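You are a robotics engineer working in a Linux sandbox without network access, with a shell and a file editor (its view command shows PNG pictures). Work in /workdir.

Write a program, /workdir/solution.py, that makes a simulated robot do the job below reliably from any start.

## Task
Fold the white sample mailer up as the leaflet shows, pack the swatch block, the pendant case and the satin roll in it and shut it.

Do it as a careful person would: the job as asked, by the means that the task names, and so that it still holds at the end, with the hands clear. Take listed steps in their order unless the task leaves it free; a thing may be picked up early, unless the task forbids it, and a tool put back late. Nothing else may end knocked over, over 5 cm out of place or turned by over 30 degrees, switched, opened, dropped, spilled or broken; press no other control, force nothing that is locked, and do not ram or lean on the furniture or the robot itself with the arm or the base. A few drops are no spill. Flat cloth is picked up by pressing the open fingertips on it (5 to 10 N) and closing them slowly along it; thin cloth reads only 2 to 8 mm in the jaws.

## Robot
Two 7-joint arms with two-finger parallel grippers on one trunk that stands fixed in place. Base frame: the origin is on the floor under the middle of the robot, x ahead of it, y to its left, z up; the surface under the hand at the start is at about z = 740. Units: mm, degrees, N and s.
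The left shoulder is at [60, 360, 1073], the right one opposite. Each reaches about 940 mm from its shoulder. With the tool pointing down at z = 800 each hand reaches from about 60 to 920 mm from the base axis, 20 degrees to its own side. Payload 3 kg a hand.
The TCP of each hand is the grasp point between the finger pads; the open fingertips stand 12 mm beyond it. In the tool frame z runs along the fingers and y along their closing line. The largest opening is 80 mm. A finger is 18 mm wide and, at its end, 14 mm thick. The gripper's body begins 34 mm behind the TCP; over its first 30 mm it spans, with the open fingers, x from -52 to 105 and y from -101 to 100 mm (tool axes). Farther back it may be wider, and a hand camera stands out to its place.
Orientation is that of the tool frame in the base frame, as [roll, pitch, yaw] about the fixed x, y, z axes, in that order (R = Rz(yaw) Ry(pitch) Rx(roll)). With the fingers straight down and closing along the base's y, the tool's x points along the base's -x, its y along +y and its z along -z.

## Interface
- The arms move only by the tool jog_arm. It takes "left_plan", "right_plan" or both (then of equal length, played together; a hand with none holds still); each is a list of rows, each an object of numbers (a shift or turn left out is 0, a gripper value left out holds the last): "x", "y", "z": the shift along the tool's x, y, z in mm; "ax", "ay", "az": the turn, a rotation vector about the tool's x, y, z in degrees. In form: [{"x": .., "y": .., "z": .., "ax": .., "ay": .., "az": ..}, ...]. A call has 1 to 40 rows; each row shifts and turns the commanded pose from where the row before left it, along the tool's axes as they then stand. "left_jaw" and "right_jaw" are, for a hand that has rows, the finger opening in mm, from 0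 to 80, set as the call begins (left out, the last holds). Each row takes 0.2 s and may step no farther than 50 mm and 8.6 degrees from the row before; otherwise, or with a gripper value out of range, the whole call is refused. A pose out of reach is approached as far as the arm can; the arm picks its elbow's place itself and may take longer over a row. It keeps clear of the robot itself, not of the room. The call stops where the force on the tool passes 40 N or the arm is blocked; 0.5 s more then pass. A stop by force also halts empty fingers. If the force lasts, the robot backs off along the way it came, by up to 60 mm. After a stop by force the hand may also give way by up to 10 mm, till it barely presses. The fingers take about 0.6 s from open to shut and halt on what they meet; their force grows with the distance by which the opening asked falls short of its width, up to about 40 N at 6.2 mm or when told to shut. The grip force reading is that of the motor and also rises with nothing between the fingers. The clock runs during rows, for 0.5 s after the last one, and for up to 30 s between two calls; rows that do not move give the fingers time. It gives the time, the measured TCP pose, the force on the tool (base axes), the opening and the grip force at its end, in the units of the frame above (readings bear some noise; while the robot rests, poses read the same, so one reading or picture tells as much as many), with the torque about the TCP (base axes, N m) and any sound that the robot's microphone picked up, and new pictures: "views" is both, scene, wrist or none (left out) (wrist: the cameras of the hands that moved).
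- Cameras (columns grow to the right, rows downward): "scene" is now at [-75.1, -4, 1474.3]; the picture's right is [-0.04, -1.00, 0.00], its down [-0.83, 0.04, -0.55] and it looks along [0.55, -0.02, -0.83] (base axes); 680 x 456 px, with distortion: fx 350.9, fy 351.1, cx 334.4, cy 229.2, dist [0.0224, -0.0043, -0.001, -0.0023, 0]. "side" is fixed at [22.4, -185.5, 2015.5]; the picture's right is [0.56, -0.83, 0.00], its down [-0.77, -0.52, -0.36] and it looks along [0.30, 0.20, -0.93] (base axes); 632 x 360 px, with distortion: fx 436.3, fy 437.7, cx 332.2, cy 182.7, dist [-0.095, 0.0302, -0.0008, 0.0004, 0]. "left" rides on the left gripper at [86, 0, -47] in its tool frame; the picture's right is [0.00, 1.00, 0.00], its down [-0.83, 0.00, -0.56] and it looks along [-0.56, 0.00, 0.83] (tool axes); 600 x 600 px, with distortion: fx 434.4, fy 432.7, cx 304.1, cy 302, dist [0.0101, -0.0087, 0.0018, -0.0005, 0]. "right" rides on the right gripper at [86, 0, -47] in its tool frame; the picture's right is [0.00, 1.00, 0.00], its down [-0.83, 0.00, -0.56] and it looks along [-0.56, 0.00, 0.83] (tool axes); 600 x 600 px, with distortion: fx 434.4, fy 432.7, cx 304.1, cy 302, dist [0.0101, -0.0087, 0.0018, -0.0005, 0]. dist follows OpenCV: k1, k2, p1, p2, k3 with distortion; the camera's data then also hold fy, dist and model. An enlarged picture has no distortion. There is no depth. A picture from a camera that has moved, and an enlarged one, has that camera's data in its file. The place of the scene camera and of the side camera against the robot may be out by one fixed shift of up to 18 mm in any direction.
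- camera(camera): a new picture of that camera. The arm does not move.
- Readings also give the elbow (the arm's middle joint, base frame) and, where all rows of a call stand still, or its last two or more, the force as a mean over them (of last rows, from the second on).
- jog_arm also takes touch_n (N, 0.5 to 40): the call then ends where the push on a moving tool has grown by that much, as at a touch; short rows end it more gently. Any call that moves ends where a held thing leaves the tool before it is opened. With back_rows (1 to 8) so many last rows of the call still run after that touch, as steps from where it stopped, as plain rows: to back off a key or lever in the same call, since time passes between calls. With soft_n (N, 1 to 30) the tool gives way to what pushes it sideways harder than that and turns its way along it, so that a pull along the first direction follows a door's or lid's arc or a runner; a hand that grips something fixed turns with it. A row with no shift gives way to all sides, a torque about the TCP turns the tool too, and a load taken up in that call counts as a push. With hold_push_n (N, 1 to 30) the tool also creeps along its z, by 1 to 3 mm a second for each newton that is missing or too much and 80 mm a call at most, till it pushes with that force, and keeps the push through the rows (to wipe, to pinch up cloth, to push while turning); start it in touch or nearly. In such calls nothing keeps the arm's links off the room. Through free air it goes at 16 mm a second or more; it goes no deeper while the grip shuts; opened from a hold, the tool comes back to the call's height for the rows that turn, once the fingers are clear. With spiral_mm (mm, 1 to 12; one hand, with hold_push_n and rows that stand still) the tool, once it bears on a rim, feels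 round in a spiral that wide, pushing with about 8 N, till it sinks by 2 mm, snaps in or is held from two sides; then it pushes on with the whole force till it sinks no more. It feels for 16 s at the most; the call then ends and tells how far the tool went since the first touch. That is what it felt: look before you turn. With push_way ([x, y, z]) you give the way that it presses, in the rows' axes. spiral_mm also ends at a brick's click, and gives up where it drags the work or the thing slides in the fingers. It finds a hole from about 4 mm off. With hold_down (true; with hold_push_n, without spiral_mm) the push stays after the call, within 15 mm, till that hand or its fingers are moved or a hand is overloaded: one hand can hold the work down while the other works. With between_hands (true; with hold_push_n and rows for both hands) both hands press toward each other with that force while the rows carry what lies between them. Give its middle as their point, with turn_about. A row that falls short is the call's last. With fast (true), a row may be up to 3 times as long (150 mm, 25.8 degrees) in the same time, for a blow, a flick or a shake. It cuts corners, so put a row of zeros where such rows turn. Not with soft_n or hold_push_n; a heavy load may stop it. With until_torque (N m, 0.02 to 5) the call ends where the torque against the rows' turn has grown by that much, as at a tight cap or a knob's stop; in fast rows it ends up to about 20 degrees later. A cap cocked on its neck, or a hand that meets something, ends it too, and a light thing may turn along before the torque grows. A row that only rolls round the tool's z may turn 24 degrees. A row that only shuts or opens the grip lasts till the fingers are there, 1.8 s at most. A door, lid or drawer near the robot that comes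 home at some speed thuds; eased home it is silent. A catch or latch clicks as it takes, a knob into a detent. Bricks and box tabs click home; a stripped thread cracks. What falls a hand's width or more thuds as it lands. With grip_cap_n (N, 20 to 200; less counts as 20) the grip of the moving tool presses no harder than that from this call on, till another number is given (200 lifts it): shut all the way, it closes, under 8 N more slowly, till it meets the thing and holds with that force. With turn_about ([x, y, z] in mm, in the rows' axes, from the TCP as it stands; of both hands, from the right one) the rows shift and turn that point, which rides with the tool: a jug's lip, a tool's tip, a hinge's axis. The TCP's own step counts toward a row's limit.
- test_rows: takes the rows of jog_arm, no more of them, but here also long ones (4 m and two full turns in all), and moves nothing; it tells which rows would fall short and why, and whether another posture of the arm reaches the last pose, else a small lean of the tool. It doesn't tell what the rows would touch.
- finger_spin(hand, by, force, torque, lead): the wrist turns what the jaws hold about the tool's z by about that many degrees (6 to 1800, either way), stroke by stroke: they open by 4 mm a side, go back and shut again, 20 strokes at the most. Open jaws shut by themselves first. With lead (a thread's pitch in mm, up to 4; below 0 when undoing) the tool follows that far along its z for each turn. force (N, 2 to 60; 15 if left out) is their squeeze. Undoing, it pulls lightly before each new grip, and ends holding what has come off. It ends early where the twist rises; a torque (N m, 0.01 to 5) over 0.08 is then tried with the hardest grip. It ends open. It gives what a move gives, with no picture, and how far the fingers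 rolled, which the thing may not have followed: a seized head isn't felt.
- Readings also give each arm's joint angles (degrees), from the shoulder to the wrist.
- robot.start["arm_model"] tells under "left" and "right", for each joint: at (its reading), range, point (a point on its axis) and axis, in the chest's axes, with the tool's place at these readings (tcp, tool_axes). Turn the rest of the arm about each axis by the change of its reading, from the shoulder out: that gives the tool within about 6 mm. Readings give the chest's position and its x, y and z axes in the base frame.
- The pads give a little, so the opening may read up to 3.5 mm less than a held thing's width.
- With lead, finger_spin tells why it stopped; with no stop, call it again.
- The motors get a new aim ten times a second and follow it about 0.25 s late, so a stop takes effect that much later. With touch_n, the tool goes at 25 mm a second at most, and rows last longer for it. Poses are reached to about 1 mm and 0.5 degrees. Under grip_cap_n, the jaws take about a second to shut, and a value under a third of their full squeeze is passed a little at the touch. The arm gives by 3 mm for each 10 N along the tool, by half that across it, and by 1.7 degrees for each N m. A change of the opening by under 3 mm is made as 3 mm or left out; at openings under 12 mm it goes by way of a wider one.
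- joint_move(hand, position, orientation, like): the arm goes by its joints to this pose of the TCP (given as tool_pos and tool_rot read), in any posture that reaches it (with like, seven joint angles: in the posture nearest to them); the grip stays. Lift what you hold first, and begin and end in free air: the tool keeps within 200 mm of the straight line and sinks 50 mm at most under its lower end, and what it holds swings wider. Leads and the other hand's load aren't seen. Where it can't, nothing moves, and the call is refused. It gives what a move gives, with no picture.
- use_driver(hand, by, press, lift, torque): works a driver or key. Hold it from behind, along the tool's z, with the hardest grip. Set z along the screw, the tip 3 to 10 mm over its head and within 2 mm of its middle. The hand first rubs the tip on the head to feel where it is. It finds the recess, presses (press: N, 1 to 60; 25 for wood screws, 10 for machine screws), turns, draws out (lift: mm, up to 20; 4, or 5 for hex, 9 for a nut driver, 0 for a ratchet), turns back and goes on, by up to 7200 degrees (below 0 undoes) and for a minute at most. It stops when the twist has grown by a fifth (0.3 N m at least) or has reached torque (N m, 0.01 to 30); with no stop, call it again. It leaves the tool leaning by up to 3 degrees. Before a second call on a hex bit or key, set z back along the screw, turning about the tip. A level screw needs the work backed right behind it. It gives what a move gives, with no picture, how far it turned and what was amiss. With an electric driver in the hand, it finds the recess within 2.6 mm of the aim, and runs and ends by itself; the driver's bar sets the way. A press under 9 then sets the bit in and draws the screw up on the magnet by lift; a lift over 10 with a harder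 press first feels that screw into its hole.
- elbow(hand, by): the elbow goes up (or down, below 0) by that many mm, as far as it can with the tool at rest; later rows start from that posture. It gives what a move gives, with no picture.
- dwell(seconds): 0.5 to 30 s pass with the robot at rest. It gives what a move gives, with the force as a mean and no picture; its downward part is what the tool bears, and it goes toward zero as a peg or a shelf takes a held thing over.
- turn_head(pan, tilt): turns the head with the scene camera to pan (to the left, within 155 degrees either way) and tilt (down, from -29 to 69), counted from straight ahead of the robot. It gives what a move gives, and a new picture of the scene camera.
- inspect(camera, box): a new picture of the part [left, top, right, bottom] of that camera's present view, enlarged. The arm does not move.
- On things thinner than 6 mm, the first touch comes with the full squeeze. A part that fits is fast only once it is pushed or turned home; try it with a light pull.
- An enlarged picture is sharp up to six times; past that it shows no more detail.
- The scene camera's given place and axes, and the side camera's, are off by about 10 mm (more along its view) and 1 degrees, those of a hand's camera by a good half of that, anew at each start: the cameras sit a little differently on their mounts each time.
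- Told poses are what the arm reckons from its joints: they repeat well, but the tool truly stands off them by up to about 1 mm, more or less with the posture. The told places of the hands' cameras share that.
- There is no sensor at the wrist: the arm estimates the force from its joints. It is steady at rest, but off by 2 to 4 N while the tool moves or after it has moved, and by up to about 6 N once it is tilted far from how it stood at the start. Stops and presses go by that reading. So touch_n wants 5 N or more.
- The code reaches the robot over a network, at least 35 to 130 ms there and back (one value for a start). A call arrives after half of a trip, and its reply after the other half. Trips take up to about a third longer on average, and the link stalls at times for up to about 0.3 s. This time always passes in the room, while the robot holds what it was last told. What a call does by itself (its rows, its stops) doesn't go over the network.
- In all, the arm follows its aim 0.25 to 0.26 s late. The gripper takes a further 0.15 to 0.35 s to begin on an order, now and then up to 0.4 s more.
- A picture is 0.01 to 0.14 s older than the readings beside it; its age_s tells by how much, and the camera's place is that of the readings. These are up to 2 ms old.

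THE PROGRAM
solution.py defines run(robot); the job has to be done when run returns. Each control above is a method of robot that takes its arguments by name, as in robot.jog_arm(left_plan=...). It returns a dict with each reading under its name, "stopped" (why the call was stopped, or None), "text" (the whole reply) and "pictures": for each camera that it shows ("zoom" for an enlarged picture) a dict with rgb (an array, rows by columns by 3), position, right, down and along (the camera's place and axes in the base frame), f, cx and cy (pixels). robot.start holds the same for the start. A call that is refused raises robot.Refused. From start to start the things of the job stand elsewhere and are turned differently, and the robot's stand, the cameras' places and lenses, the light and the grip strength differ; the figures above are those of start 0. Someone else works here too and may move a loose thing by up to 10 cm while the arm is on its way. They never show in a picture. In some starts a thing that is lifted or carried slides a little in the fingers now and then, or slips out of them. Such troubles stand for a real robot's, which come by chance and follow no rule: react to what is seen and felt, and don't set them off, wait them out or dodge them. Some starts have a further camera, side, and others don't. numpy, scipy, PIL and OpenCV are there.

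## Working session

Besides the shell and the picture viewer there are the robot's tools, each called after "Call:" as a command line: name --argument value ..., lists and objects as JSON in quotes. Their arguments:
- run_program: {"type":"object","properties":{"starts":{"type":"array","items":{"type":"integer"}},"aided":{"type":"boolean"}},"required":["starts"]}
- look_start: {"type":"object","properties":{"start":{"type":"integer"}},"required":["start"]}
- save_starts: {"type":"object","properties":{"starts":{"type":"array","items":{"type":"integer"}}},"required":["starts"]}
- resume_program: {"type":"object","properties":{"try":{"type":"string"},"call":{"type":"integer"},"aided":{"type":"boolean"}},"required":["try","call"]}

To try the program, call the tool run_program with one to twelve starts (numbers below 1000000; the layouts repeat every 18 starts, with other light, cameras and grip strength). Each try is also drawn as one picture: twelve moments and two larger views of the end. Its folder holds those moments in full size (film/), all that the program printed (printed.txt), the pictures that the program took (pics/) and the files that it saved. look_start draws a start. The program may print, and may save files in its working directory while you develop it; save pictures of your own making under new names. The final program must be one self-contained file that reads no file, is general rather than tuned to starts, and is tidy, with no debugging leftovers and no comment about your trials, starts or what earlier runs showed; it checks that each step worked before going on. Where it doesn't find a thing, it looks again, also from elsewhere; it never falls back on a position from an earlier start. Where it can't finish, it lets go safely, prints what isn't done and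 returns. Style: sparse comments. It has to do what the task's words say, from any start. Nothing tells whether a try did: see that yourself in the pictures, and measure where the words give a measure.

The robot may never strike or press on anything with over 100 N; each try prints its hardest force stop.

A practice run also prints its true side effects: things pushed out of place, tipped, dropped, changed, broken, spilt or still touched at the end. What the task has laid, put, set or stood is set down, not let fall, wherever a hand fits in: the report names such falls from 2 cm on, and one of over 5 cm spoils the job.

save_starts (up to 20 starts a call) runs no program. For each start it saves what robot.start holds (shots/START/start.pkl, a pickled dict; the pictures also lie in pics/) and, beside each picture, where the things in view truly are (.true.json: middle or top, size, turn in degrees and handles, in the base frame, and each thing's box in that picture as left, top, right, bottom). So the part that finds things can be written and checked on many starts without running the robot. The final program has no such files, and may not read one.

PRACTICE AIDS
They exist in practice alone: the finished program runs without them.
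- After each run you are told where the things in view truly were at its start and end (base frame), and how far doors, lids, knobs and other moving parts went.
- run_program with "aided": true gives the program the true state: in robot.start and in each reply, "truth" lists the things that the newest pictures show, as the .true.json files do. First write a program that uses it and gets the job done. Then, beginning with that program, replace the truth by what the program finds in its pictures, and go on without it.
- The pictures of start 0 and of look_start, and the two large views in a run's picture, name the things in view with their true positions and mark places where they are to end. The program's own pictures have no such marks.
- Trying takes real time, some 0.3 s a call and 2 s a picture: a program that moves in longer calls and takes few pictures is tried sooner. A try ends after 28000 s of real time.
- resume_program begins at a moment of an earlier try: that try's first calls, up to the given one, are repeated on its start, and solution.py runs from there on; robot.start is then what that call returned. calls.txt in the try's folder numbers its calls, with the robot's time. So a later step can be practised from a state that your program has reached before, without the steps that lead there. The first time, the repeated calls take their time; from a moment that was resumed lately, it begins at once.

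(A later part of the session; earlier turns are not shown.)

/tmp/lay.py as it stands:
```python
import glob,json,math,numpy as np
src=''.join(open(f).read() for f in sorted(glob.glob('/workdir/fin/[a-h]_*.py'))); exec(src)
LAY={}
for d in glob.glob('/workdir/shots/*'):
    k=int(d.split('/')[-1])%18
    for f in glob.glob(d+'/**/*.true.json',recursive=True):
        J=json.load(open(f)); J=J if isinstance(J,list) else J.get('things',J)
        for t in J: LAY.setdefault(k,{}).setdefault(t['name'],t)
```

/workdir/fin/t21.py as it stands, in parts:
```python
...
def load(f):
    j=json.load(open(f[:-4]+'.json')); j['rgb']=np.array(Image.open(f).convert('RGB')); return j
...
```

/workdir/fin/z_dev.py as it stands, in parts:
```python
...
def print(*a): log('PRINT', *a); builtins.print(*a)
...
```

```bash
cd /workdir/fin; cat f_fold.py; cat b_arm.py
```

```text
# ---------------------------------------------------------------- folding the walls

SKIM = .8


def pin_for_front(left, right, box):
    """The right hand goes down first, as it has to pass under the left arm."""
    at = box.poser(down(0, 0, 1), (0, -14, 12))
    hold = box.pose((-25, 15, 3), leaning(-90, -35), (-6, 0, 12))
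    right.jaws(0)
    right.travel(at(100, -150, 150), [at(40, -130, 0), at(40, -30, 10)])
    right.go(at(40, -135, 30 if box.folds['front'] < 20 else 70))
    left.jaws(80)
    left.travel(raised(hold, 200), [hold])
    left.pin(hold, 21, drag=box.R @ vec(0, -.3, 0))


def fold_front(left, right, box):
    """Scoops the front wall off the table and bends it well past upright, as it springs back."""
    u, nail = 40, (0, -14, 12)
    at = box.poser(down(0, 0, 1), nail)

    def arc(angle, radius, lean):
        return box.pose((u, -71.5 - radius * cos(angle), floor + radius * sin(angle)),
                        down(0, np.clip((angle - 45) * .3, 0, 12), lean), nail)

    def polar():
        _, v, w = right.tip(box, nail)
        return math.degrees(math.atan2(w - floor, -71.5 - v)), math.hypot(w - floor, -71.5 - v)

    floor = 0
    if box.folds['front'] < 14:
        # The table may end close by, so its height is felt on the card.
        if box.folds['front'] < 2:
            floor = right.feel(at(u, -117, 3)) - SKIM
            right.go(at(u, -117, floor + 10))
        # A first lift, by friction, leaves the wall high enough for the finger to get under it.
        for squeeze in (4, 4.4, 4.8):
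            right.go(at(u, -130, floor + 10), at(u, -129, floor + 4), at(u, -129, floor + 1.3))
            right.go(at(u, -120, floor), step=3)
            radius = polar()[1] - squeeze
            right.go(*[arc(a, radius + max(0, a - 24) / 12, 1) for a in (0, *range(2, 45, 3))], step=3)
            if math.dist(right.pose[0], right.aim[0]) > 2:
                break
            right.go(arc(48, 65, 1), arc(25, 65, 1))
        else:
            raise Trouble('the front wall does not come off the table')
        right.go(arc(36, radius + 3, 1), arc(28, radius + 5, 1), arc(20, radius + 8, -3), step=4)
    right.go(arc(16, 60, -8), arc(6, 56, -12))
    right.go(arc(9, 47, -12), *[arc(a, np.interp(a, (13, 60), (45, 43.5)), -12) for a in range(13, 132, 6)], step=5)
    left.lift(30)
    left.go(box.pose((-100, 150, 200), leaning(-90, -35), (-6, 0, 12)), step=45)
    right.go(box.pose((u, -39, 10), down(0, 12, -8), nail), step=2, touch_n=14)
    right.go(*[arc(a, 43.5, -10) for a in np.arange(polar()[0] - 4, 66, -6)], arc(66, 80, -10))


def pin_for_back(right, box):
    at = box.poser(leaning(-90, 25), (6, 0, 12))
    right.jaws(0)
    right.travel(at(-20, -44, 123), [at(-20, -44, 3)])
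    right.go(at(-20, -25, 80), at(-20, -32, 20))
    right.pin(at(-20, -44, 3), 22, drag=box.R @ vec(0, .2, 0))


def fold_back(left, right, box):
    """Lifts the lid and the back wall as one, then bends the wall past upright by itself."""
    scoop = box.poser(down(180, 0, -1), (0, -14, 12))
    edge, floor = (-9, 0, 12), 0

    def at(v, w, lean):
        return box.pose((0, v, floor + w), leaning(90, lean), edge)

    def arc(angle, radius, lean, under=0):
        return at(71.5 + radius * cos(angle) - under * sin(lean), radius * sin(angle) - under * cos(lean), lean)

    def swing(angle, radius):
        return scoop(0, 71.5 + radius * cos(angle), floor + radius * sin(angle))

    later = [arc(70, 120, 50), arc(88, 43, 42), arc(138, 43, 10)]
    left.jaws(0)
    if box.folds['back'] + box.folds['lid'] < 4:
        # A first lift leaves the lid off the table, so that the fingers can get under it.
        left.travel(scoop(0, 318, 150), [scoop(0, 318, 0), *later])
        left.go(scoop(0, 318, 30))
        floor = .4 + left.feel(scoop(0, 318, 0))
        left.go(scoop(0, 318, floor - 1))
        left.feel_edge(box, scoop(0, 310, floor - 1), V)
        left.go(*[swing(a, 236 - .16 * a) for a in range(2, 31, 2)])
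        left.go(*[swing(a, 239 - .26 * a) for a in range(28, 9, -3)])
        left.go(scoop(0, 314, floor + 40), step=3)
        left.go(scoop(0, 330, 45))
    else:
        left.travel(at(335, 150, 18), later)
    left.go(at(335, 40, 18), at(325, 8, 18))
    left.go(arc(6, 236, 18, 17), step=8)
    left.go(*[arc(a, 236 - .12 * a, min(58, 6 + 2 * a), 17) for a in range(8, 31, 2)])
    left.go(arc(40, 213, 66), arc(50, 211, 70), arc(60, 208, 74), arc(71, 205, 76), step=12)
    left.go(arc(70, 165, 76), arc(69, 120, 64), arc(70, 80, 55), step=10)
    left.go(at(106, 74, 44), at(114, 68, 38), at(115, 45, 37), step=10)
    left.go(at(108, 35, 36), at(96, 37, 37), arc(68, 42, 38), arc(80, 42, 39), arc(95, 42, 36), arc(110, 42, 30),
            arc(118, 41.5, 25), arc(124, 39.5, 22), step=8)
    left.go(*[arc(a, 40, 22 - .4 * (a - 124)) for a in range(126, 150, 2)], touch_n=10)
    _, v, w = left.tip(box, edge)
    reached = math.degrees(math.atan2(w - floor, v - 71.5))
    left.go(*[arc(a, 41, min(42, 14 + .6 * (140 - a))) for a in np.arange(reached - 4, 68, -4)],
            at(150, 50, 42), at(220, 150, 20))
    away = box.poser(leaning(-90, 25), (6, 0, 12))
    right.lift(14)
    right.go(away(-20, -32, 20), away(-20, -25, 80), away(-20, -60, 120))


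# ---------------------------------------------------------------- ears and sides

def on_ear(side, end, wall, angle, along, behind):
    """A point behind an ear of the front (end -1) or back (end 1) wall, at mid height."""
    inward = along * sin(angle) - behind * cos(angle)
    return vec(side * (104.7 + along * cos(angle) + behind * sin(angle)),
               end * (71.5 + 30 * cos(wall) - inward * sin(wall)), 1.5 + 30 * sin(wall) + inward * cos(wall))


def back_ear_path(side, box):
    """Ways to get behind the ear, to sweep it round and to leave it, with one of the open fingers."""
    wall, finger, corner = box.folds['back'], (0, side * 54, 12), (-9, side * 54, 12)

    def early(angle):
        lean = np.interp(angle, (0, 45, 90), (25, 18, 12))
        R = mirrored(side, -angle, lean * cos(angle) + angle / 18, -lean * sin(angle))
        return box.pose(on_ear(side, 1, wall, angle, 56, 2), R, finger)

    def late(angle, shift=0):
        R = mirrored(side, -90, 5, -np.interp(angle, (90, 150), (12, 18)))
        return box.pose(on_ear(side, 1, wall, angle, 50, 1.5) + shift, R, corner)

    start = on_ear(side, 1, wall, 0, 56, 16)
    return ([box.pose(start + (side * u, 0, w), mirrored(side, 0, 25), finger) for u, w in ((30, 40), (30, 0), (0, 0))],
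            [early(a) for a in range(0, 91, 15)] + [late(a) for a in np.linspace(100, 172, 8)],
            [late(a) for a in (*np.linspace(164, 80, 12), 62)] + [late(62, vec(side * 15, 0, 55))])


def front_ear_path(side, box):
    wall = box.folds['front']
    R = mirrored(side, -90, 5, np.clip((90 - wall) * .45, 0, 8))

    def arc(angle, slack=0, shift=0):
        behind = 9 * abs(cos(angle)) + 7 * abs(sin(angle)) + 1.5 + slack
        point = on_ear(side, -1, wall, angle, np.interp(angle, (130, 170), (50, 46)), behind)
        return box.pose(point + shift, R, (0, side * 47, 12))

    return ([arc(0, 16, vec(side * u, 0, w)) for u, w in ((20, 60), (20, 0), (0, 0))],
            [arc(a) for a in np.linspace(0, 172, 15)],
            [arc(a) for a in (*np.linspace(164, 80, 12), 66)] + [arc(66, 0, vec(side * 15, 0, 55))])


def fold_ears(hand, paths):
    hand.jaws(80)
    approach, sweep, _ = paths[0]
    hand.travel(raised(approach[0], 60), approach + sweep[::2])
    for approach, sweep, retreat in paths:
        hand.go(*approach)
        hand.go(*sweep, step=10)
        hand.go(*retreat, step=8)


def pin_side(hand, box):
    at = box.poser(mirrored(hand.side, -90, 8))
    hand.jaws(0)
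    hand.travel(at(hand.side * 150, 0, 130), [at(hand.side * 135, 0, 3)])
    hand.go(at(hand.side * 135, 0, 80))
    hand.pin(at(hand.side * 135, 0, 3), 20)


def unpin_side(hand, box):
    hand.lift(14)
    hand.go(box.pose((hand.side * 190, 0, 110), mirrored(hand.side, -90, 8)))


def pin_ears(left, box):
    """Presses both left ears down, which holds the front and back walls upright."""
    at = box.poser(down(180, 0, 3))
    left.jaws(80)
    left.travel(at(-170, 0, 130), [at(-94, 0, 48)])
    left.go(at(-106, 5, 95), at(-106, 12, 70))
    left.go(at(-106, 12, 52), step=2, touch_n=5)
    left.slide(box.R @ vec(0, -16, 0), 8, hold_push_n=12)
    # Closing the fingers draws the walls upright. Past upright, they would be in the way of the side.
    for gap in (73, 66, 59, 53, 49, 45, 41, 37):
        left.slide(box.R @ vec(1.6, .4, 0), 5, jaw=gap, hold_push_n=22)
        if left.tip(box)[2] < 51.6:
            break
    left.keep_pressing(22, left.aim[1][:, 2], rows=5)


def unpin_ears(left, box):
    at = box.poser(down(180))
    left.lift(12)
    left.go(at(-100, -5, 70), at(-110, -30, 90), at(-190, -30, 120))


def at_side(hand, box, u, w, lean=0, across=0):
    """A pose at the middle of the hand's own side, for a point across the fingertips toward the box."""
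    side = hand.side
    return box.pose((side * u, 4 - 4 * side, w), mirrored(side, -90, lean), (0, side * across, 12))


def lift_edge(hand, box):
    """Gets the fingertip a hold on the edge of a flat side; tells the table's height."""
    def at(u, w):
        return at_side(hand, box, u, floor + w, -1, 14)

    floor = 0
    hand.go(at(230, 30))
    floor = hand.feel(at(228, 0))
    hand.go(at(228, -SKIM))
    hand.feel_edge(box, at(218.3, -SKIM), hand.side * U)
    # A first lift leaves the edge off the table, so that it is met higher up on the finger.
    hand.go(*[at(u, w) for u, w in ((216.5, -SKIM), (216.2, 2), (215.3, 7), (213, 15), (208.5, 26), (203, 37))])
    hand.go(*[at(u, w) for u, w in ((206, 33), (209, 28), (212, 23), (215, 19), (218, 16), (221, 14), (226, 13))])
    hand.go(at(226, 3), at(226, .3))
    hand.feel_edge(box, at(217.3, .3), hand.side * U)
    hand.go(at(216, .3))
    return floor


def scoop_side(hand, box):
    """Scoops a side up and pushes it over the ears."""
    def arc(angle, radius, lean=-1, across=14, hinge=.4):
        return at_side(hand, box, 108 + radius * cos(angle), floor + hinge + radius * sin(angle), lean, across)

    folds = np.cumsum([box.folds[name] for name in WALLS[hand.name]])
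    floor, start = 0, math.degrees(math.atan2(sin(folds) @ (53, 7, 50) - 12, cos(folds) @ (53, 7, 50)))
    hand.jaws(0)
    hand.travel(arc(53, 150), [arc(0, 120), at_side(hand, box, 99, 13, 0, 5)])
    hand.go(arc(44, 129))
    if start < 3:
        floor = lift_edge(hand, box)
    else:
        hand.go(arc(start + 10, 125), arc(start, 120))
    hand.go(*[arc(a, np.interp(a, (3, 8, 22, 30), (107.3, 106, 102.5, 101)))
              for a in (3, 8, 15, 22, 30, 38, *range(44, 77, 8)) if a >= start])
    hand.stay(5, jaw=56)
    hand.go(*[arc(a, 101, .3 * (a - 76), 42) for a in (94, 100)])
    hand.go(*[arc(a, 50, 8, 42, 54.5) for a in range(118, 151, 8)])
    hand.go(*[arc(a, 50, 10, 42, 54.5) for a in range(158, 183, 8)])


def catch_side(hand, box):
    """Pushes a side that has sprung half open back over the ears."""
    def on_inner_wall(folds):
        outer, roof, inner = np.cumsum(folds)
        u = 108 + 53 * cos(outer) + 7 * cos(roof) + 36 * cos(inner) + 8 * sin(inner)
        w = 1.5 + 53 * sin(outer) + 7 * sin(roof) + 36 * sin(inner) - 1.5 * cos(inner)
        return at_side(hand, box, u, w, 10, 47)

    way = [on_inner_wall(folds) for folds in np.linspace([box.folds[n] for n in WALLS[hand.name]], (82, 82, 42), 8)]
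    start = way[0][0] + box.R @ vec(20 * hand.side, 0, 25), way[0][1]
    hand.jaws(80)
    hand.travel(raised(start, 30), [way[0], way[-1]])
    hand.go(start, *way, step=8)
    for gap in (68, 56):
        hand.go(*[at_side(hand, box, 74, 45, 10, gap / 2)] * 3, jaw=gap)


def roll_side(hand, box):
    """Rolls a side over the ears and down inside them, ending astride it."""
    outer, roof, _ = (box.folds[name] for name in WALLS[hand.name])
    (scoop_side if outer < 30 or roof < 30 else catch_side)(hand, box)
    hand.go(at_side(hand, box, 74, 43.3, 10, 28), step=5)
    for gap, u, w, lean in ((44, 75, 34.3, 7), (35, 77, 22.3, 3), (28, 83, 16.3, 1), (22, 87.8, 16.3, 0)):
        hand.go(*[at_side(hand, box, u, w, lean, gap / 2)] * 3, jaw=gap, jolts=True)


def straddle_side(hand, box):
    hand.jaws(34)
    hand.travel(at_side(hand, box, 102, 80), [at_side(hand, box, 102, 12)])
    if hand.go(at_side(hand, box, 102, 20), step=5, touch_n=10):
        raise Trouble('something is in the way of taking the side wall')


def seat_side(hand, box, clicks):
    """Pinches the double wall. Leaning out lifts the tabs toward their slots, leaning in drives them home."""
    for force in (22, 26, 22, 28, 28):
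        for gap, u, lean in ((14, 101.8, 0), (5, 104.7, 2)):
            hand.go(*[at_side(hand, box, u, 16.3, lean)] * 5, jaw=gap, jolts=True)
            hand.go(*[at_side(hand, box, u, 16.3, 5)] * 2, jolts=True)
        hand.go(at_side(hand, box, 104.7, 15), jolts=True)
        if hand.gap < 7.5:
            raise Trouble(f'the {hand.name} side is not between the fingers')
        if hand.gap < 11:
            hand.stay(8, hold_push_n=force, jolts=True)
            hand.go(*[(hand.aim[0], at_side(hand, box, 0, 0, -3)[1])] * 3, hold_push_n=force, jolts=True)
            hand.stay(8, jaw=15, hold_push_n=force, jolts=True)
            hand.stay(4, hold_push_n=28, jolts=True)
            if hand.rig.clicks >= clicks or hand.tip(box)[2] < 10.3:
                return
            hand.lift(13)
    raise Trouble(f'the tabs of the {hand.name} side do not go home')


def clamp_side(hand, box):
    """Takes the double wall near the front, out of the other hand's way, and holds the box by it."""
    def at(w):
        return box.pose((hand.side * 104.5, -52, w), mirrored(hand.side, -90))

    hand.jaws(30)
    hand.travel(at(70), [at(11)])
    if hand.go(at(14), step=5, touch_n=10):
        raise Trouble('something is in the way of taking the side wall')
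    hand.go(at(11))
    hand.stay(3, hold_push_n=8)
    if not 7 < hand.jaws(0, cap=20) < 12:
        raise Trouble('the side wall is not between the fingers')
    hand.keep_pressing(18, rows=5)


def release_side(hand):
    if hand.gap > 6:
        hand.jaws(80)
    hand.lift(16)


# ---------------------------------------------------------------- the lid

LID, TUCK = 139.2, 46.5


def lid_hinge(box):
    return vec(0, 71.5 + 52.8 * cos(box.folds['back']), 1.5 + 52.8 * sin(box.folds['back']))


def lid_lean(box):
    """The lid's lean from upright toward the front."""
    return box.folds['back'] + box.folds['lid'] - 90


def lid_axes(lean):
    """Along a panel that leans so far, and out of its inner face."""
    return vec(0, -sin(lean), cos(lean)), vec(0, -cos(lean), -sin(lean))


def from_side(box, side, u, ahead, up, angle=0, tool_point=TIP):
    """A pose beside the open lid, with the fingers along a wing that is bent by the angle."""
    along, inner = lid_axes(lid_lean(box))
    out = side * U * cos(angle) + inner * sin(angle)
    return box.pose(lid_hinge(box) + side * u * U + ahead * inner + up * along,
                    axes(-cos(28) * out - sin(28) * along, along), tool_point)


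def hold_lid(hand, box):
    """Takes a corner of the tuck flap, as the light box would slide away from a push on a wing."""
    def at(u):
        return from_side(box, hand.side, u, 0, LID + 20 + (u - 68) * .5)

    hand.jaws(50)
    hand.travel(raised(at(130), 40), [at(68)])
    hand.go(at(130), at(68))
    if not 1.5 < hand.jaws(0, cap=25) < 5:
        raise Trouble('the tuck flap is not between the fingers')
    return at(130)


def fold_wing(hand, box):
    """Starts the wing's crease, rolls the wing round with the front finger and presses it flat on the lid."""
    def grip(angle, depth=22):
        return from_side(box, hand.side, 97.3 + depth * cos(angle), depth * sin(angle), 100, angle)

    def push(gap, *places, **options):
        hand.go(*[from_side(box, hand.side, u, ahead - gap / 2, 106, 0, (9, 0, 12)) for u, ahead in places], **options)

    start = box.folds[hand.name + ' wing']
    hand.jaws(50 if start < 45 else 36)
    hand.travel(raised(grip(0, 68), 40), [grip(0), grip(40), grip(75), grip(0, -25)])
    if start < 45:
        hand.go(grip(start, 68), grip(start))
        if not 1.5 < hand.jaws(0, cap=20) < 5:
            raise Trouble('the wing is not between the fingers')
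        hand.go(*[grip(a) for a in (*np.linspace(start, 75, 16), *range(70, 41, -5), 42, 42)])
        hand.stay(3, jaw=36)
        hand.go(grip(42, 68), grip(20, 68))
    push(36, (152, 12), (137, 12))
    push(36, (132, 16.5), (127, 23), (120, 29.5), (110, 33), (99, 33.5), (90, 32.5), step=6)
    push(30, (90, 28), (90, 28), (82, 27.5), jaw=30, step=4)
    push(22, (82, 20), (82, 20), (70, 19.5), jaw=22, step=4)
    push(12, (70, 10), (70, 10), *[(70, 6.5)] * 6, jaw=0, step=4)
    push(12, *[(70, 10)] * 4, jaw=12)
    push(22, (70, 20), (70, 20), (82, 20), jaw=22, step=4)
    push(30, (82, 28), (82, 28), (90, 28), (100, 28), (112, 28), jaw=30, step=3)
    push(30, (165, 28))


def pin_box(right, box):
    at = box.poser(leaning(0, 42))
    right.jaws(0)
    right.travel(at(170, 0, 150), [at(110.5, 0, 55)])
    right.go(at(110.5, 0, 65))
    right.go(at(110.5, 0, 48), step=2, touch_n=6)
    right.keep_pressing(20, box.R @ vec(-.05, 0, -1), rows=5)
    if abs(right.tip(box)[2] - 53) > 7:
        raise Trouble('the side wall is not under the fingertips')


def unpin_box(right, box):
    right.lift(14)
    right.go(box.pose((170, 0, 130), leaning(0, 42)))


def on_lid(box, lean, along=LID):
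    return lid_hinge(box) + 35 * U + along * lid_axes(lean)[0]


def bend_tuck(left, box):
    """Takes the tuck flap, stands the lid upright by it, and starts the flap's crease."""
    lean, bend = lid_lean(box), box.folds['tuck']

    def grip(lean, bend, depth=18):
        along = lid_axes(lean + bend)[0]
        return box.pose(on_lid(box, lean) + depth * along, axes(-along, -U))

    def sweep(start, end):
        count = int(np.abs(np.subtract(end, start)).max() / 4) + 2
        left.go(*[grip(*row) for row in np.linspace(start, end, count)])

    left.jaws(60)
    left.travel(grip(lean, bend, 110), [grip(lean, bend), grip(15, 0), grip(-4, 55)])
    left.go(grip(lean, bend, 80), grip(lean, bend))
    if not 1.5 < left.jaws(0, cap=20) < 5:
        raise Trouble('the tuck flap is not between the fingers')
    beyond = -.8 * lean
    sweep((lean, bend), (beyond, bend))
    sweep((beyond, bend), (-4, bend))
    sweep((-4, bend), (-4, 55))
    sweep((-4, 55), (0, 27))
    left.jaws(46)
    left.go(grip(0, 27, 62))


def shut_lid(left, box):
    """Two fingers astride the tuck's crease keep it bent while the lid comes down."""
    gap = 46

    def on_end(lean, bend, above=0):
        along, inner = lid_axes(lean + bend)
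        return box.pose(on_lid(box, lean) + TUCK * along - 1.5 * sin(bend) * inner + above * W,
                        down(180, 0, 15), (0, -gap / 2 - 7, 12))

    def astride(lean, bend, depth):
        along, inner = lid_axes(lean + bend)
        slant = math.degrees(math.asin((depth * sin(bend) + 1.5 - 1.5 * cos(bend)) / gap))
        return box.pose(on_lid(box, lean) + depth * along - 1.5 * inner,
                        down(180, 0, 90 - lean - slant), (0, -gap / 2, 12))

    def on_top(lean, slant, above=0):
        return box.pose(on_lid(box, lean, 95) - (1.5 + above) * lid_axes(lean)[1],
                        down(180, 0, 90 - lean - slant), (0, gap / 2, 12))

    def push(poses):
        if poses and left.go(*poses, step=8, touch_n=16):
            raise Trouble('the tuck flap does not give way')

    lean, bend = lid_lean(box), box.folds['tuck']
    way = [(17, 82, 38), (22, 90, 36), (28, 96, 33), (35, 102, 31), (42, 107, 28)]
    left.jaws(gap)
    if lean + bend < 70:
        start = on_end(lean, bend, 40)
        if math.dist(left.aim[0], start[0]) < 100:
            left.go(raised(left.aim, 25), start)
        else:
            left.travel(start, [on_end(lean, bend), astride(*way[0]), on_top(90, 2)])
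        left.go(on_end(lean, bend, 3))
        push([on_end(*row) for row in np.linspace((lean, bend), (max(12, lean + 3), 72), 5)])
    else:
        left.travel(raised(astride(lean, bend, 36), 50), [astride(lean, bend, 36), on_top(90, 2)])
        push([astride(*row) for row in np.linspace((lean, bend, 36), (lean + 4, max(bend, 90), 34), 4)])
    push([astride(*row) for row in way if row[0] > lean + 4])
    for bend in (117, 125):
        left.go(astride(50, bend - 4, 27), astride(57, bend - 2, 26), astride(65, bend, 25), step=8)
        if not left.go(astride(71, bend, 24), astride(77, bend, 21), step=3, touch_n=10):
            break
        left.go(astride(65, bend, 25), astride(57, bend - 2, 26), step=8)
    else:
        raise Trouble('the tuck flap does not get in behind the front wall')
    left.go(on_top(78, 20), on_top(79, 10), on_top(81, 2), step=5)
    left.go(on_top(86, 2), on_top(92, 2), step=4)
    left.go(on_top(90, 2), on_top(90, 2, 30), on_top(90, 2, 100))


# ---------------------------------------------------------------- the arms' shape

def hand_boxes(gap):
    """Boxes that enclose a hand, as corners in the tool frame; the fingers come first."""
    spans = []
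    for s in (1, -1):
        spans += [((-10, 10), (s * gap / 2, s * (gap / 2 + 16)), (-8, 12)),
                  ((-11, 11), (s * gap / 2, s * (gap / 2 + 26)), (-35, -8))]
    spans += [((-28, 28), (-101, 101), (-110, -34)), ((74, 109), (-17, 17), (-83, -46)),
              ((28, 80), (-10, 10), (-90, -66)), ((-52, -28), (-20, 20), (-82, -43))]
    return [np.array([(x, y, z) for x in xs for y in ys for z in zs], float) for xs, ys, zs in spans]


def clearance(pose, gap, points):
    local = (points - pose[0]) @ pose[1]
    return min(np.linalg.norm(local - np.clip(local, box.min(0), box.max(0)), axis=1).min()
               for box in hand_boxes(gap))


class Arm:
    def __init__(self, hand, model, chest, chest_axes):
        chest, C = np.array(chest), np.array(chest_axes)
        self.hand = hand
        self.zero = np.radians(model['at'])
        self.limits = np.radians(model['range'])
        self.limits[3, 0] = np.radians(STRETCHED_ELBOW)
        self.points = np.array(model['point']) @ C + chest
        self.axes = unit(np.array(model['axis']) @ C)
        self.tcp = np.array(model['tcp']) @ C + chest
        self.tool = Rotation.from_matrix((np.array(model['tool_axes']) @ C).T).as_matrix()
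        self.shoulder = self.points[1]

    def forward(self, q):
        R, t, points, joint_axes = np.eye(3), np.zeros(3), [], []
        for point, axis, angle in zip(self.points, self.axes, np.degrees(q - self.zero)):
            points.append(R @ point + t)
            joint_axes.append(R @ axis)
            step = turn(axis, angle)
            R, t = R @ step, R @ (point - step @ point) + t
        return R @ self.tcp + t, R @ self.tool, np.array(points), np.array(joint_axes)

    def solve(self, pose, q, rounds=40):
        """Joint angles near q for the pose, and by how much they miss it."""
        low, high = self.limits.T
        for k in range(rounds):
            p, R, points, joint_axes = self.forward(q)
            error = np.r_[(pose[0] - p) / 300, Rotation.from_matrix(pose[1] @ R.T).as_rotvec()]
            J = np.vstack([np.cross(joint_axes, p - points).T / 300, joint_axes.T])
            inverse = J.T @ np.linalg.inv(J @ J.T + 1e-4 * np.eye(6))
            step = inverse @ error
            if k < rounds - 6:
                comfort = -2 * ((2 * q - low - high) / (high - low)) ** 7
                comfort[2] -= q[2] / 2
                step += .15 * (np.eye(7) - inverse @ J) @ comfort
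            size = np.abs(step).max()
            q = np.clip(q + step * min(1, .35 / max(size, 1e-9)), low, high)
            if size < 1e-3:
                break
        return q, 300 * np.linalg.norm(error[:3]) + 5 * np.degrees(np.linalg.norm(error[3:]))

    def posture(self, poses):
        """The best posture to begin these poses in, and the least room it leaves at the joints' ends."""
        best = (-np.inf, None)
        for roll in (-45, 80, -170):
            q, first, room = np.radians([20, 10, 0, 125, 0, 50, roll]), None, np.inf
            for pose in poses:
                q, miss = self.solve(pose, q)
                first = q if first is None else first
                room = min(room, np.degrees(np.abs(q[:, None] - self.limits).min()) - 3 * miss)
                if room < best[0]:
                    break
            if room > best[0]:
                best = (room, first)
        return best

    def spheres(self, q):
        """Centres and radii of spheres that enclose the links."""
        p, R, points, joint_axes = self.forward(q)
        elbow, wrist = points[3], points[5]
        ahead = joint_axes[4] * np.sign(joint_axes[4] @ (wrist - elbow))
        aside = joint_axes[5] * SIDE[self.hand]
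        links = [(points[0], points[2], 70), (points[2], elbow, 70), (elbow, wrist - 220 * ahead, 70),
                 (wrist - 200 * ahead + 60 * aside, wrist + 82 * aside, 45), (wrist, wrist + 82 * aside, 55),
                 (wrist, p - 207 * R[:, 2], 52), (p - 130 * R[:, 2], p - 245 * R[:, 2], 50)]
        return (np.vstack([np.linspace(a, b, 10) for a, b, _ in links]),
                np.repeat([r for _, _, r in links], 10))
```

```bash
cd /workdir/runs/149_start73*; sed -n 405,440p calls.txt | cut -c1-260; tail -20 printed.txt | cut -c1-300; cd /workdir/fin; cat z_dev.py; cat t30.py; ls /tmp/lay.py
```

```text
405 773.2 s jog_arm
406 775.4 s jog_arm
407 776.8 s jog_arm
408 777.9 s joint_move
409 778.9 s jog_arm
410 780.5 s jog_arm
411 783.5 s jog_arm
412 784.3 s jog_arm
413 786.1 s jog_arm
414 787.0 s jog_arm
415 788.2 s joint_move
416 789.6 s jog_arm
417 791.0 s jog_arm
418 794.9 s jog_arm
419 795.7 s jog_arm
420 800.0 s jog_arm
421 801.6 s jog_arm
422 803.0 s jog_arm
423 804.8 s jog_arm
424 806.0 s jog_arm
425 807.0 s jog_arm
426 809.9 s joint_move
427 810.7 s jog_arm
428 811.5 s jog_arm
429 816.1 s joint_move
430 816.2 s camera
431 824.6 s joint_move
432 825.4 s jog_arm
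433 826.6 s jog_arm
434 827.4 s jog_arm
435 832.5 s joint_move
436 832.6 s camera
Backing out: a place is out of reach
While letting go: a place is out of reach
While parking: a place is out of reach
While parking: a place is out of reach
While letting go: a place is out of reach
Stopped: a place is out of reach. Not done: fold the wings of the lid; shut the lid.


# ======== development harness (not part of the final file)
import json, pickle, time, builtins
np.set_printoptions(precision=1, suppress=True, linewidth=200)
LOG = open('log.txt', 'w')
D = dict(n=0, truth={}, rig=None, job=None)
def log(*a): builtins.print(D['n'], *a, file=LOG, flush=True)
def print(*a): log('PRINT', *a); builtins.print(*a)
TN = {'front': 'front wall', 'back': 'back wall', 'lid': 'lid', 'tuck': 'tuck flap'}
SN = {'front': 'F', 'back': 'B', 'lid': 'lid', 'tuck': 'tuck'}
for s_ in HANDS:
    for a_, b_, c_ in (('front ear', 'front ear', 'fe'), ('back ear', 'back ear', 'be'), ('wing', 'lid wing', 'w'), ('outer', 'outer wall', 'o'), ('roof', 'wall top', 't'), ('inner', 'inner wall', 'i')):
        TN[f'{s_} {a_}'] = f'{s_} {b_}'; SN[f'{s_} {a_}'] = s_[0].upper() + c_
_call = Rig.call
def call(self, name, **k):
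    D['n'] += 1
    try: r = _call(self, name, **k)
    except Trouble as e: log('REFUSED', e, k.get('hand'), np.round(k.get('position', 0))); raise
    for t in r.get('truth') or []:
        o = D['truth'].get(t['name'])
        if o and t['name'] not in ('swatch block', 'pendant case', 'satin roll') and 'centre' in t and (math.dist(t['centre'], o['centre']) > 2.5 or abs(t.get('now', 0) - o.get('now', 0)) > .25): log('BUMP', t['name'], 'since', o['n'], np.subtract(t['centre'], o['centre']), o.get('now'), t.get('now'))
    for t in r.get('truth') or []: D['truth'][t['name'].replace('white sample mailer', 'm').strip()] = dict(t, n=D['n'])
    if r.get('stopped') and 'as much as' not in r['stopped']: log('STOP', r['stopped'][:90])
    if 'leant' in r['text']: log('LEANT', [l for l in r['text'].split('\n') if 'leant' in l])
    if r.get('heard'): log('HEARD', r['heard'])
    if 'out of reach' in r['text']: log('SHORT', [l for l in r['text'].split('\n') if 'out of reach' in l])
    if name == 'camera': D['pic'] = (k['camera'], r['pictures'][k['camera']])
    return r
Rig.call = call
def state():
    j = D['job']; b = j.box
    return dict(box=b and [list(b.centre[:2]), b.yaw, b.folds], corr={k: list(v) for k, v in j.rig.corrections.items()}, casts={k: list(v) for k, v in j.rig.casts.items()}, depth=j.depth, place=j.place,
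                spots={s.name: [list(p.centre[:2]), p.yaw, p.top, p.sure] for s, p in j.spots.items()}, behind=None if j.leaflet is None else j.leaflet.data[:, :2].round().astype(int).tolist(), carton=None if j.carton is None else j.carton[j.carton[:, 2] == 750, :2].round().tolist())
EXTRA = ('locked',)
def dump(tag, **k):
    pickle.dump(dict(pic=D['pic'][1], hand=D['pic'][0], tag=tag, truth=D['truth'], state=state(), last={a: b for a, b in D['job'].rig.now.items() if a not in ('pictures', 'truth')}, **k), open(f"{D['n']:03d}_{tag}.pkl", 'wb'))
_fit = fit_mailer
def fit_mailer(view, guess, unknown, loose=(), reach=30, turn_reach=6):
    t0 = time.time(); m, q = _fit(view, guess, unknown, loose, reach, turn_reach); T = D['truth']; o = ''
    dump('fit', guess=[list(guess.centre[:2]), guess.yaw, guess.folds], unknown=dict(unknown), loose=list(loose))
    if 'm' in T: o = 'err %s %.1f' % (m.local(T['m']['centre'])[:2] * -1, wrap(m.yaw - T['m']['yaw']))
    for k in NAMES[1:]:
        t = T.get('m ' + TN[k]); fresh = t and t['n'] == D['n']
        if (k in unknown or k in loose) and (k != 'tuck' or abs(m.folds[k]) > 3) or fresh and abs(t['now'] - m.folds[k]) > 4: o += f" {SN[k]} {m.folds[k]:.0f}" + (f"/{t['now']:.0f}" if fresh else '')
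    log('FIT', D['pic'][0], 'q%.2f' % q, m.centre[:2].round(), round(m.yaw), 'mv', guess.local(m.centre)[:2].round(), o)
    return m, q
_marking = spot_by_marking
def spot_by_marking(view, sample, rough):
    s = _marking(view, sample, rough); t = D['truth'].get(sample.name)
    if sample is SAMPLES[0] or not s.sure: dump('spot')
    if not s.sure or t and t['n'] == D['n'] and (math.dist(s.centre[:2], t['centre'][:2]) > 4 or abs(s.top - t['centre'][2] - 9) > 5) or D['pic'][0] == 'left': log('SPOT', sample.name[:6], s.centre[:2].round(), 'top %.0f' % s.top, '' if s.sure else 'ROUGH', 'box', D['job'].box.local(s.centre)[:2].round(),
        'err %s %.0f a %.0f' % ((s.centre - t['centre'])[:2], s.top - t['centre'][2] - 9, wrap(s.yaw - t['yaw'], sample.symmetry or 1)) if t else '')
    return s
_edge = Hand.feel_edge
def feel_edge(self, box, pose, outward):
    c = box.centre; _edge(self, box, pose, outward); log('EDGE %.1f' % (-box.local(c) @ outward))
Hand.feel_edge = feel_edge
_front = fold_front
def fold_front(left, right, box):
    go = right.go; T = []
    def g(*p, **k):
        r = go(*p, **k)
        if len(p) in (16, 21): T.append('%d:%.1f' % (len(p), np.linalg.norm(right.pose[0] - right.aim[0])))
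        return r
    right.go = g
    try: _front(left, right, box)
    finally: del right.go; log('FRONT', *T)
_seat = seat_side
def seat_side(hand, box, clicks):
    go = hand.go; T = []
    def g(*p, **k):
        r = go(*p, **k); t = hand.tip(box); T.append('%s%.1f/%.1f/%.1f' % ('!' * r, hand.gap, abs(t[0]), t[2])); return r
    hand.go = g
    try: _seat(hand, box, clicks)
    finally: del hand.go; log('SEAT', *T)
_pin = pin_ears
def pin_ears(hand, box):
    go = hand.go; T = []
    def g(*p, **k):
        r = go(*p, **k); t = hand.tip(box); T.append('%.0f/%.1f' % (hand.gap, t[2])); return r
    hand.go = g
    try: _pin(hand, box)
    finally: del hand.go; log('PIN', *T[3:])
_plan = Job.plan_grip
def plan_grip(self, sample):
    g = _plan(self, sample); log('GRIP', sample.name[:6], g.hand.name, round(g.heading), g.lean, g.shift, g.gap, g.aside, 'room %.1f' % self.room(g)); return g
Job.plan_grip = plan_grip
_down = set_down
def set_down(grip, box):
    hand = grip.hand; jaws = hand.jaws
    def g(*a, **k): log('DOWN', hand.tip(box).round(1), hand.gap); return jaws(*a, **k)
    hand.jaws = g
    try: _down(grip, box)
    finally: del hand.jaws
_confirm = Job.confirm
def confirm(self):
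    try: _confirm(self)
    finally: dump('confirm')
Job.confirm = confirm
def traced(f):
    def g(*a, **k):
        j = D['job']; log('>', f.__name__, *[x.name for x in a if isinstance(x, (Hand, Sample))], *[round(x) for x in a if isinstance(x, (int, float))])
        builtins.print(D['n'], f.__name__, json.dumps(state(), default=float), file=STATES, flush=True)
        r = f(*a, **k)
        if f.__name__ in DETAIL: log('  <', f.__name__, r, *[(h.name[0], h.tip(j.box).round(1).tolist(), h.gap) for h in a if isinstance(h, Hand)])
        return r
    g.__name__ = f.__name__
    return g
STATES = open('states.txt', 'w')
DETAIL = ('seat_side', 'roll_side', 'pin_ears', 'pin_box', 'clamp_side')
for f_ in 'pin_for_front fold_front pin_for_back fold_back fold_ears pin_side pin_ears roll_side catch_side straddle_side seat_side clamp_side unpin_ears pick set_down hold_lid fold_wing pin_box bend_tuck shut_lid'.split():
    if f_ in globals(): globals()[f_] = traced(globals()[f_])
for f_ in 'raise_front raise_back lock_right lock_left pack_all pack bend_wings shut carry'.split(): setattr(Job, f_, traced(getattr(Job, f_)))
_init = Job.__init__
def init(self, robot):
    if 'arm_model' not in robot.start: robot.start['arm_model'] = MODEL
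    _init(self, robot); D['job'] = self
    if STATE:
        self.box = Mailer(*STATE['box']); self.depth = STATE['depth']; self.place = STATE.get('place') or (self.box.centre[1], self.box.yaw); self.rig.corrections = {k: np.array(v) for k, v in STATE['corr'].items()}
        self.leaflet = KDTree([(*p, TABLE) for p in STATE.get('behind') or [(9999, 9999)]])
        self.rig.casts = {k: np.array(v) for k, v in STATE.get('casts', {}).items()}
        self.spots = {s: Spot(*STATE['spots'][s.name]) for s in SAMPLES if s.name in STATE['spots']}; D['n'] = CALL; self.carton = np.array([(*p, TABLE + w) for p in STATE.get('carton') or [(9999, 9999)] for w in range(10, 240, 25)])
Job.__init__ = init
_steps = Job.steps
def steps(self):
    S = _steps(self); N = [f.__name__ for _, f in S]
    return S[N.index(FIRST) if FIRST else 0:N.index(LAST) + 1 if LAST else None]
Job.steps = steps
_run = run
def run(robot):
    try: _run(robot)
    finally:
        robot.camera(camera='scene'); T = D['truth']
        if 'm' in T:
            M = Frame(T['m']['centre'], T['m']['yaw'])
            log('END', *[f"{SN[k]}={T['m ' + TN[k]]['now']:.0f}" for k in ('lid', 'tuck', 'left wing', 'right wing', 'left inner', 'right inner') if 'm ' + TN[k] in T], *[M.local(T[s.name]['centre']).round().astype(int).tolist() for s in SAMPLES if s.name in T])
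exec(open('/tmp/lay.py').read())
import pickle,types
S0=pickle.load(open('/workdir/shots/0/start.pkl','rb'))
seen={}
for d in sorted(glob.glob('/workdir/runs/14[012]_*')+glob.glob('/workdir/runs/13[0-9]_*')):
    try: L=[l for l in open(d+'/states.txt') if l.split(' ',2)[1]=='lock_right']
    except Exception: continue
    if L: seen[int(d.split('start')[-1])%18]=json.loads(L[0].split(' ',2)[2])
for k,s in sorted(seen.items()):
    j=Job.__new__(Job); j.depth=s['depth']; j.carton=np.array([(*p,TABLE+w) for p in s['carton'] or [(9999,9999)] for w in range(10,240,25)])
    j.spots={x:Spot(*s['spots'][x.name]) for x in SAMPLES}; j.right=types.SimpleNamespace(arm=Arm('right',S0['arm_model']['right'],S0['chest position'],S0['chest axes']))
    o=[]
    for room in (250,262,275):
        y,yaw=j.station(275,800,10,(355,room)); b=Mailer((j.depth,y),yaw).folded({'front':90,'back':90})
        P=sum(back_ear_path(1,b),[]); o.append('%3.0f %4d %4.0f'%(y,yaw,min(clearance(p,80,j.carton) for p in P)))
    print(k,round(j.depth),' | '.join(o))
/tmp/lay.py
```

```bash
cd /workdir/runs/149_start73*; awk '$1>=395' log.txt | cut -c1-330; cat /tmp/lay.py; cat /workdir/fin/t31.py; python3 -c "
import pickle; S=pickle.load(open('/workdir/shots/0/start.pkl','rb')); print(S['arm_model']['right']['range']); print(S['arm_model']['left']['range'])"
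```

```text
405 > hold_lid left
412 > fold_wing right
420 SHORT ['right hand out of reach, approached as far as the arm can: row 16 (row 16: joint 5, 6 at its end (1 is at the shoulder); short by 3.0 mm and 4.0 degrees)']
420 PRINT Backing out: a place is out of reach
424 SHORT ['right hand out of reach, approached as far as the arm can: row 3 (row 3: joint 5, 6 at its end (1 is at the shoulder); short by 11.0 mm and 1.0 degrees)']
424 PRINT While letting go: a place is out of reach
427 SHORT ['right hand out of reach, approached as far as the arm can: row 1 (row 1: joint 5, 6 at its end (1 is at the shoulder); short by 22.0 mm and 1.0 degrees)']
427 PRINT While parking: a place is out of reach
428 SHORT ['right hand out of reach, approached as far as the arm can: row 1 (row 1: joint 5, 6 at its end (1 is at the shoulder); short by 24.0 mm and 0.0 degrees)']
428 PRINT While parking: a place is out of reach
429 REFUSED joint_move was refused: it found no way there; nothing moved left [ 425.  215. 1091.]
430 REFUSED joint_move was refused: it found no way there; nothing moved left [ 431.  224. 1091.]
431 REFUSED joint_move was refused: it found no way there; nothing moved left [ 437.  232. 1091.]
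432 REFUSED joint_move was refused: it found no way there; nothing moved left [ 444.  241. 1091.]
433 REFUSED joint_move was refused: it found no way there; nothing moved left [ 369.  237. 1080.]
434 REFUSED joint_move was refused: it found no way there; nothing moved left [ 389.  240. 1080.]
435 REFUSED joint_move was refused: it found no way there; nothing moved left [ 409.  244. 1080.]
436 REFUSED joint_move was refused: it found no way there; nothing moved left [ 430.  247. 1080.]
437 REFUSED joint_move was refused: it found no way there; nothing moved left [ 377.  234. 1060.]
438 REFUSED joint_move was refused: it found no way there; nothing moved left [ 395.  238. 1060.]
439 REFUSED joint_move was refused: it found no way there; nothing moved left [ 414.  242. 1060.]
440 REFUSED joint_move was refused: it found no way there; nothing moved left [ 432.  246. 1060.]
441 REFUSED joint_move was refused: it found no way there; nothing moved left [ 361.  240. 1040.]
442 REFUSED joint_move was refused: it found no way there; nothing moved left [ 384.  242. 1040.]
443 REFUSED joint_move was refused: it found no way there; nothing moved left [ 406.  245. 1040.]
444 REFUSED joint_move was refused: it found no way there; nothing moved left [ 428.  247. 1040.]
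446 FIT left q0.70 [461. 214.] -123 mv [-12.  -5.] err [-0.1 -3. ] -0.4 lid -14/-13 Lw 91/92 Rw 48/37
448 SHORT ['right hand out of reach, approached as far as the arm can: row 1 (row 1: joint 5, 6 at its end (1 is at the shoulder); short by 21.0 mm and 0.0 degrees)']
449 SHORT ['right hand out of reach, approached as far as the arm can: row 3 (row 3: joint 5, 6 at its end (1 is at the shoulder); short by 11.0 mm and 1.0 degrees)']
449 PRINT While letting go: a place is out of reach
450 SHORT ['right hand out of reach, approached as far as the arm can: row 1 (row 1: joint 5, 6 at its end (1 is at the shoulder); short by 25.0 mm and 1.0 degrees)']
451 PRINT Stopped: a place is out of reach. Not done: fold the wings of the lid; shut the lid.
451 END lid=-13 tuck=-0 Lw=92 Rw=37 Li=86 Ri=87 [-44, 1, 12] [40, -27, 12] [41, 32, 12]
import glob,json,math,numpy as np
src=''.join(open(f).read() for f in sorted(glob.glob('/workdir/fin/[a-h]_*.py'))); exec(src)
LAY={}
for d in glob.glob('/workdir/shots/*'):
    k=int(d.split('/')[-1])%18
    for f in glob.glob(d+'/**/*.true.json',recursive=True):
        J=json.load(open(f)); J=J if isinstance(J,list) else J.get('things',J)
        for t in J: LAY.setdefault(k,{}).setdefault(t['name'],t)
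exec(open('t30.py').read().split('for k,s in sorted')[0].replace("14[012]","14[0128]"))
for k,s in sorted(seen.items()):
    j=Job.__new__(Job); j.depth=s['depth']; j.carton=np.array([(*p,TABLE+w) for p in s['carton'] or [(9999,9999)] for w in range(10,240,25)])
    j.spots={x:Spot(*s['spots'][x.name]) for x in SAMPLES}; j.right=types.SimpleNamespace(arm=Arm('right',S0['arm_model']['right'],S0['chest position'],S0['chest axes']))
    o=[]
    for room in (215,240,255):
        y,yaw=j.station(180,722,30,(460,room)); b=Mailer((j.depth,y),yaw).folded({'front':90,'back':89,'lid':-19})
        P=[from_side(b,1,u,0,LID+20+(u-68)*.5) for u in (68,130)]+[from_side(b,1,165,0,100),from_side(b,1,152,-6,106,0,(9,0,12))]
        o.append('%3.0f %4d %4.0f'%(y,yaw,min(clearance(p,50,j.carton) for p in P)))
    print(k,round(j.depth),' | '.join(o))
[[-164.0, 164.0], [-99.0, 99.0], [-164.0, 164.0], [6.0, 174.0], [-164.0, 164.0], [-33.0, 179.0], [-209.0, 119.0]]
[[-164.0, 164.0], [-99.0, 99.0], [-164.0, 164.0], [6.0, 174.0], [-164.0, 164.0], [-33.0, 179.0], [-209.0, 119.0]]
```

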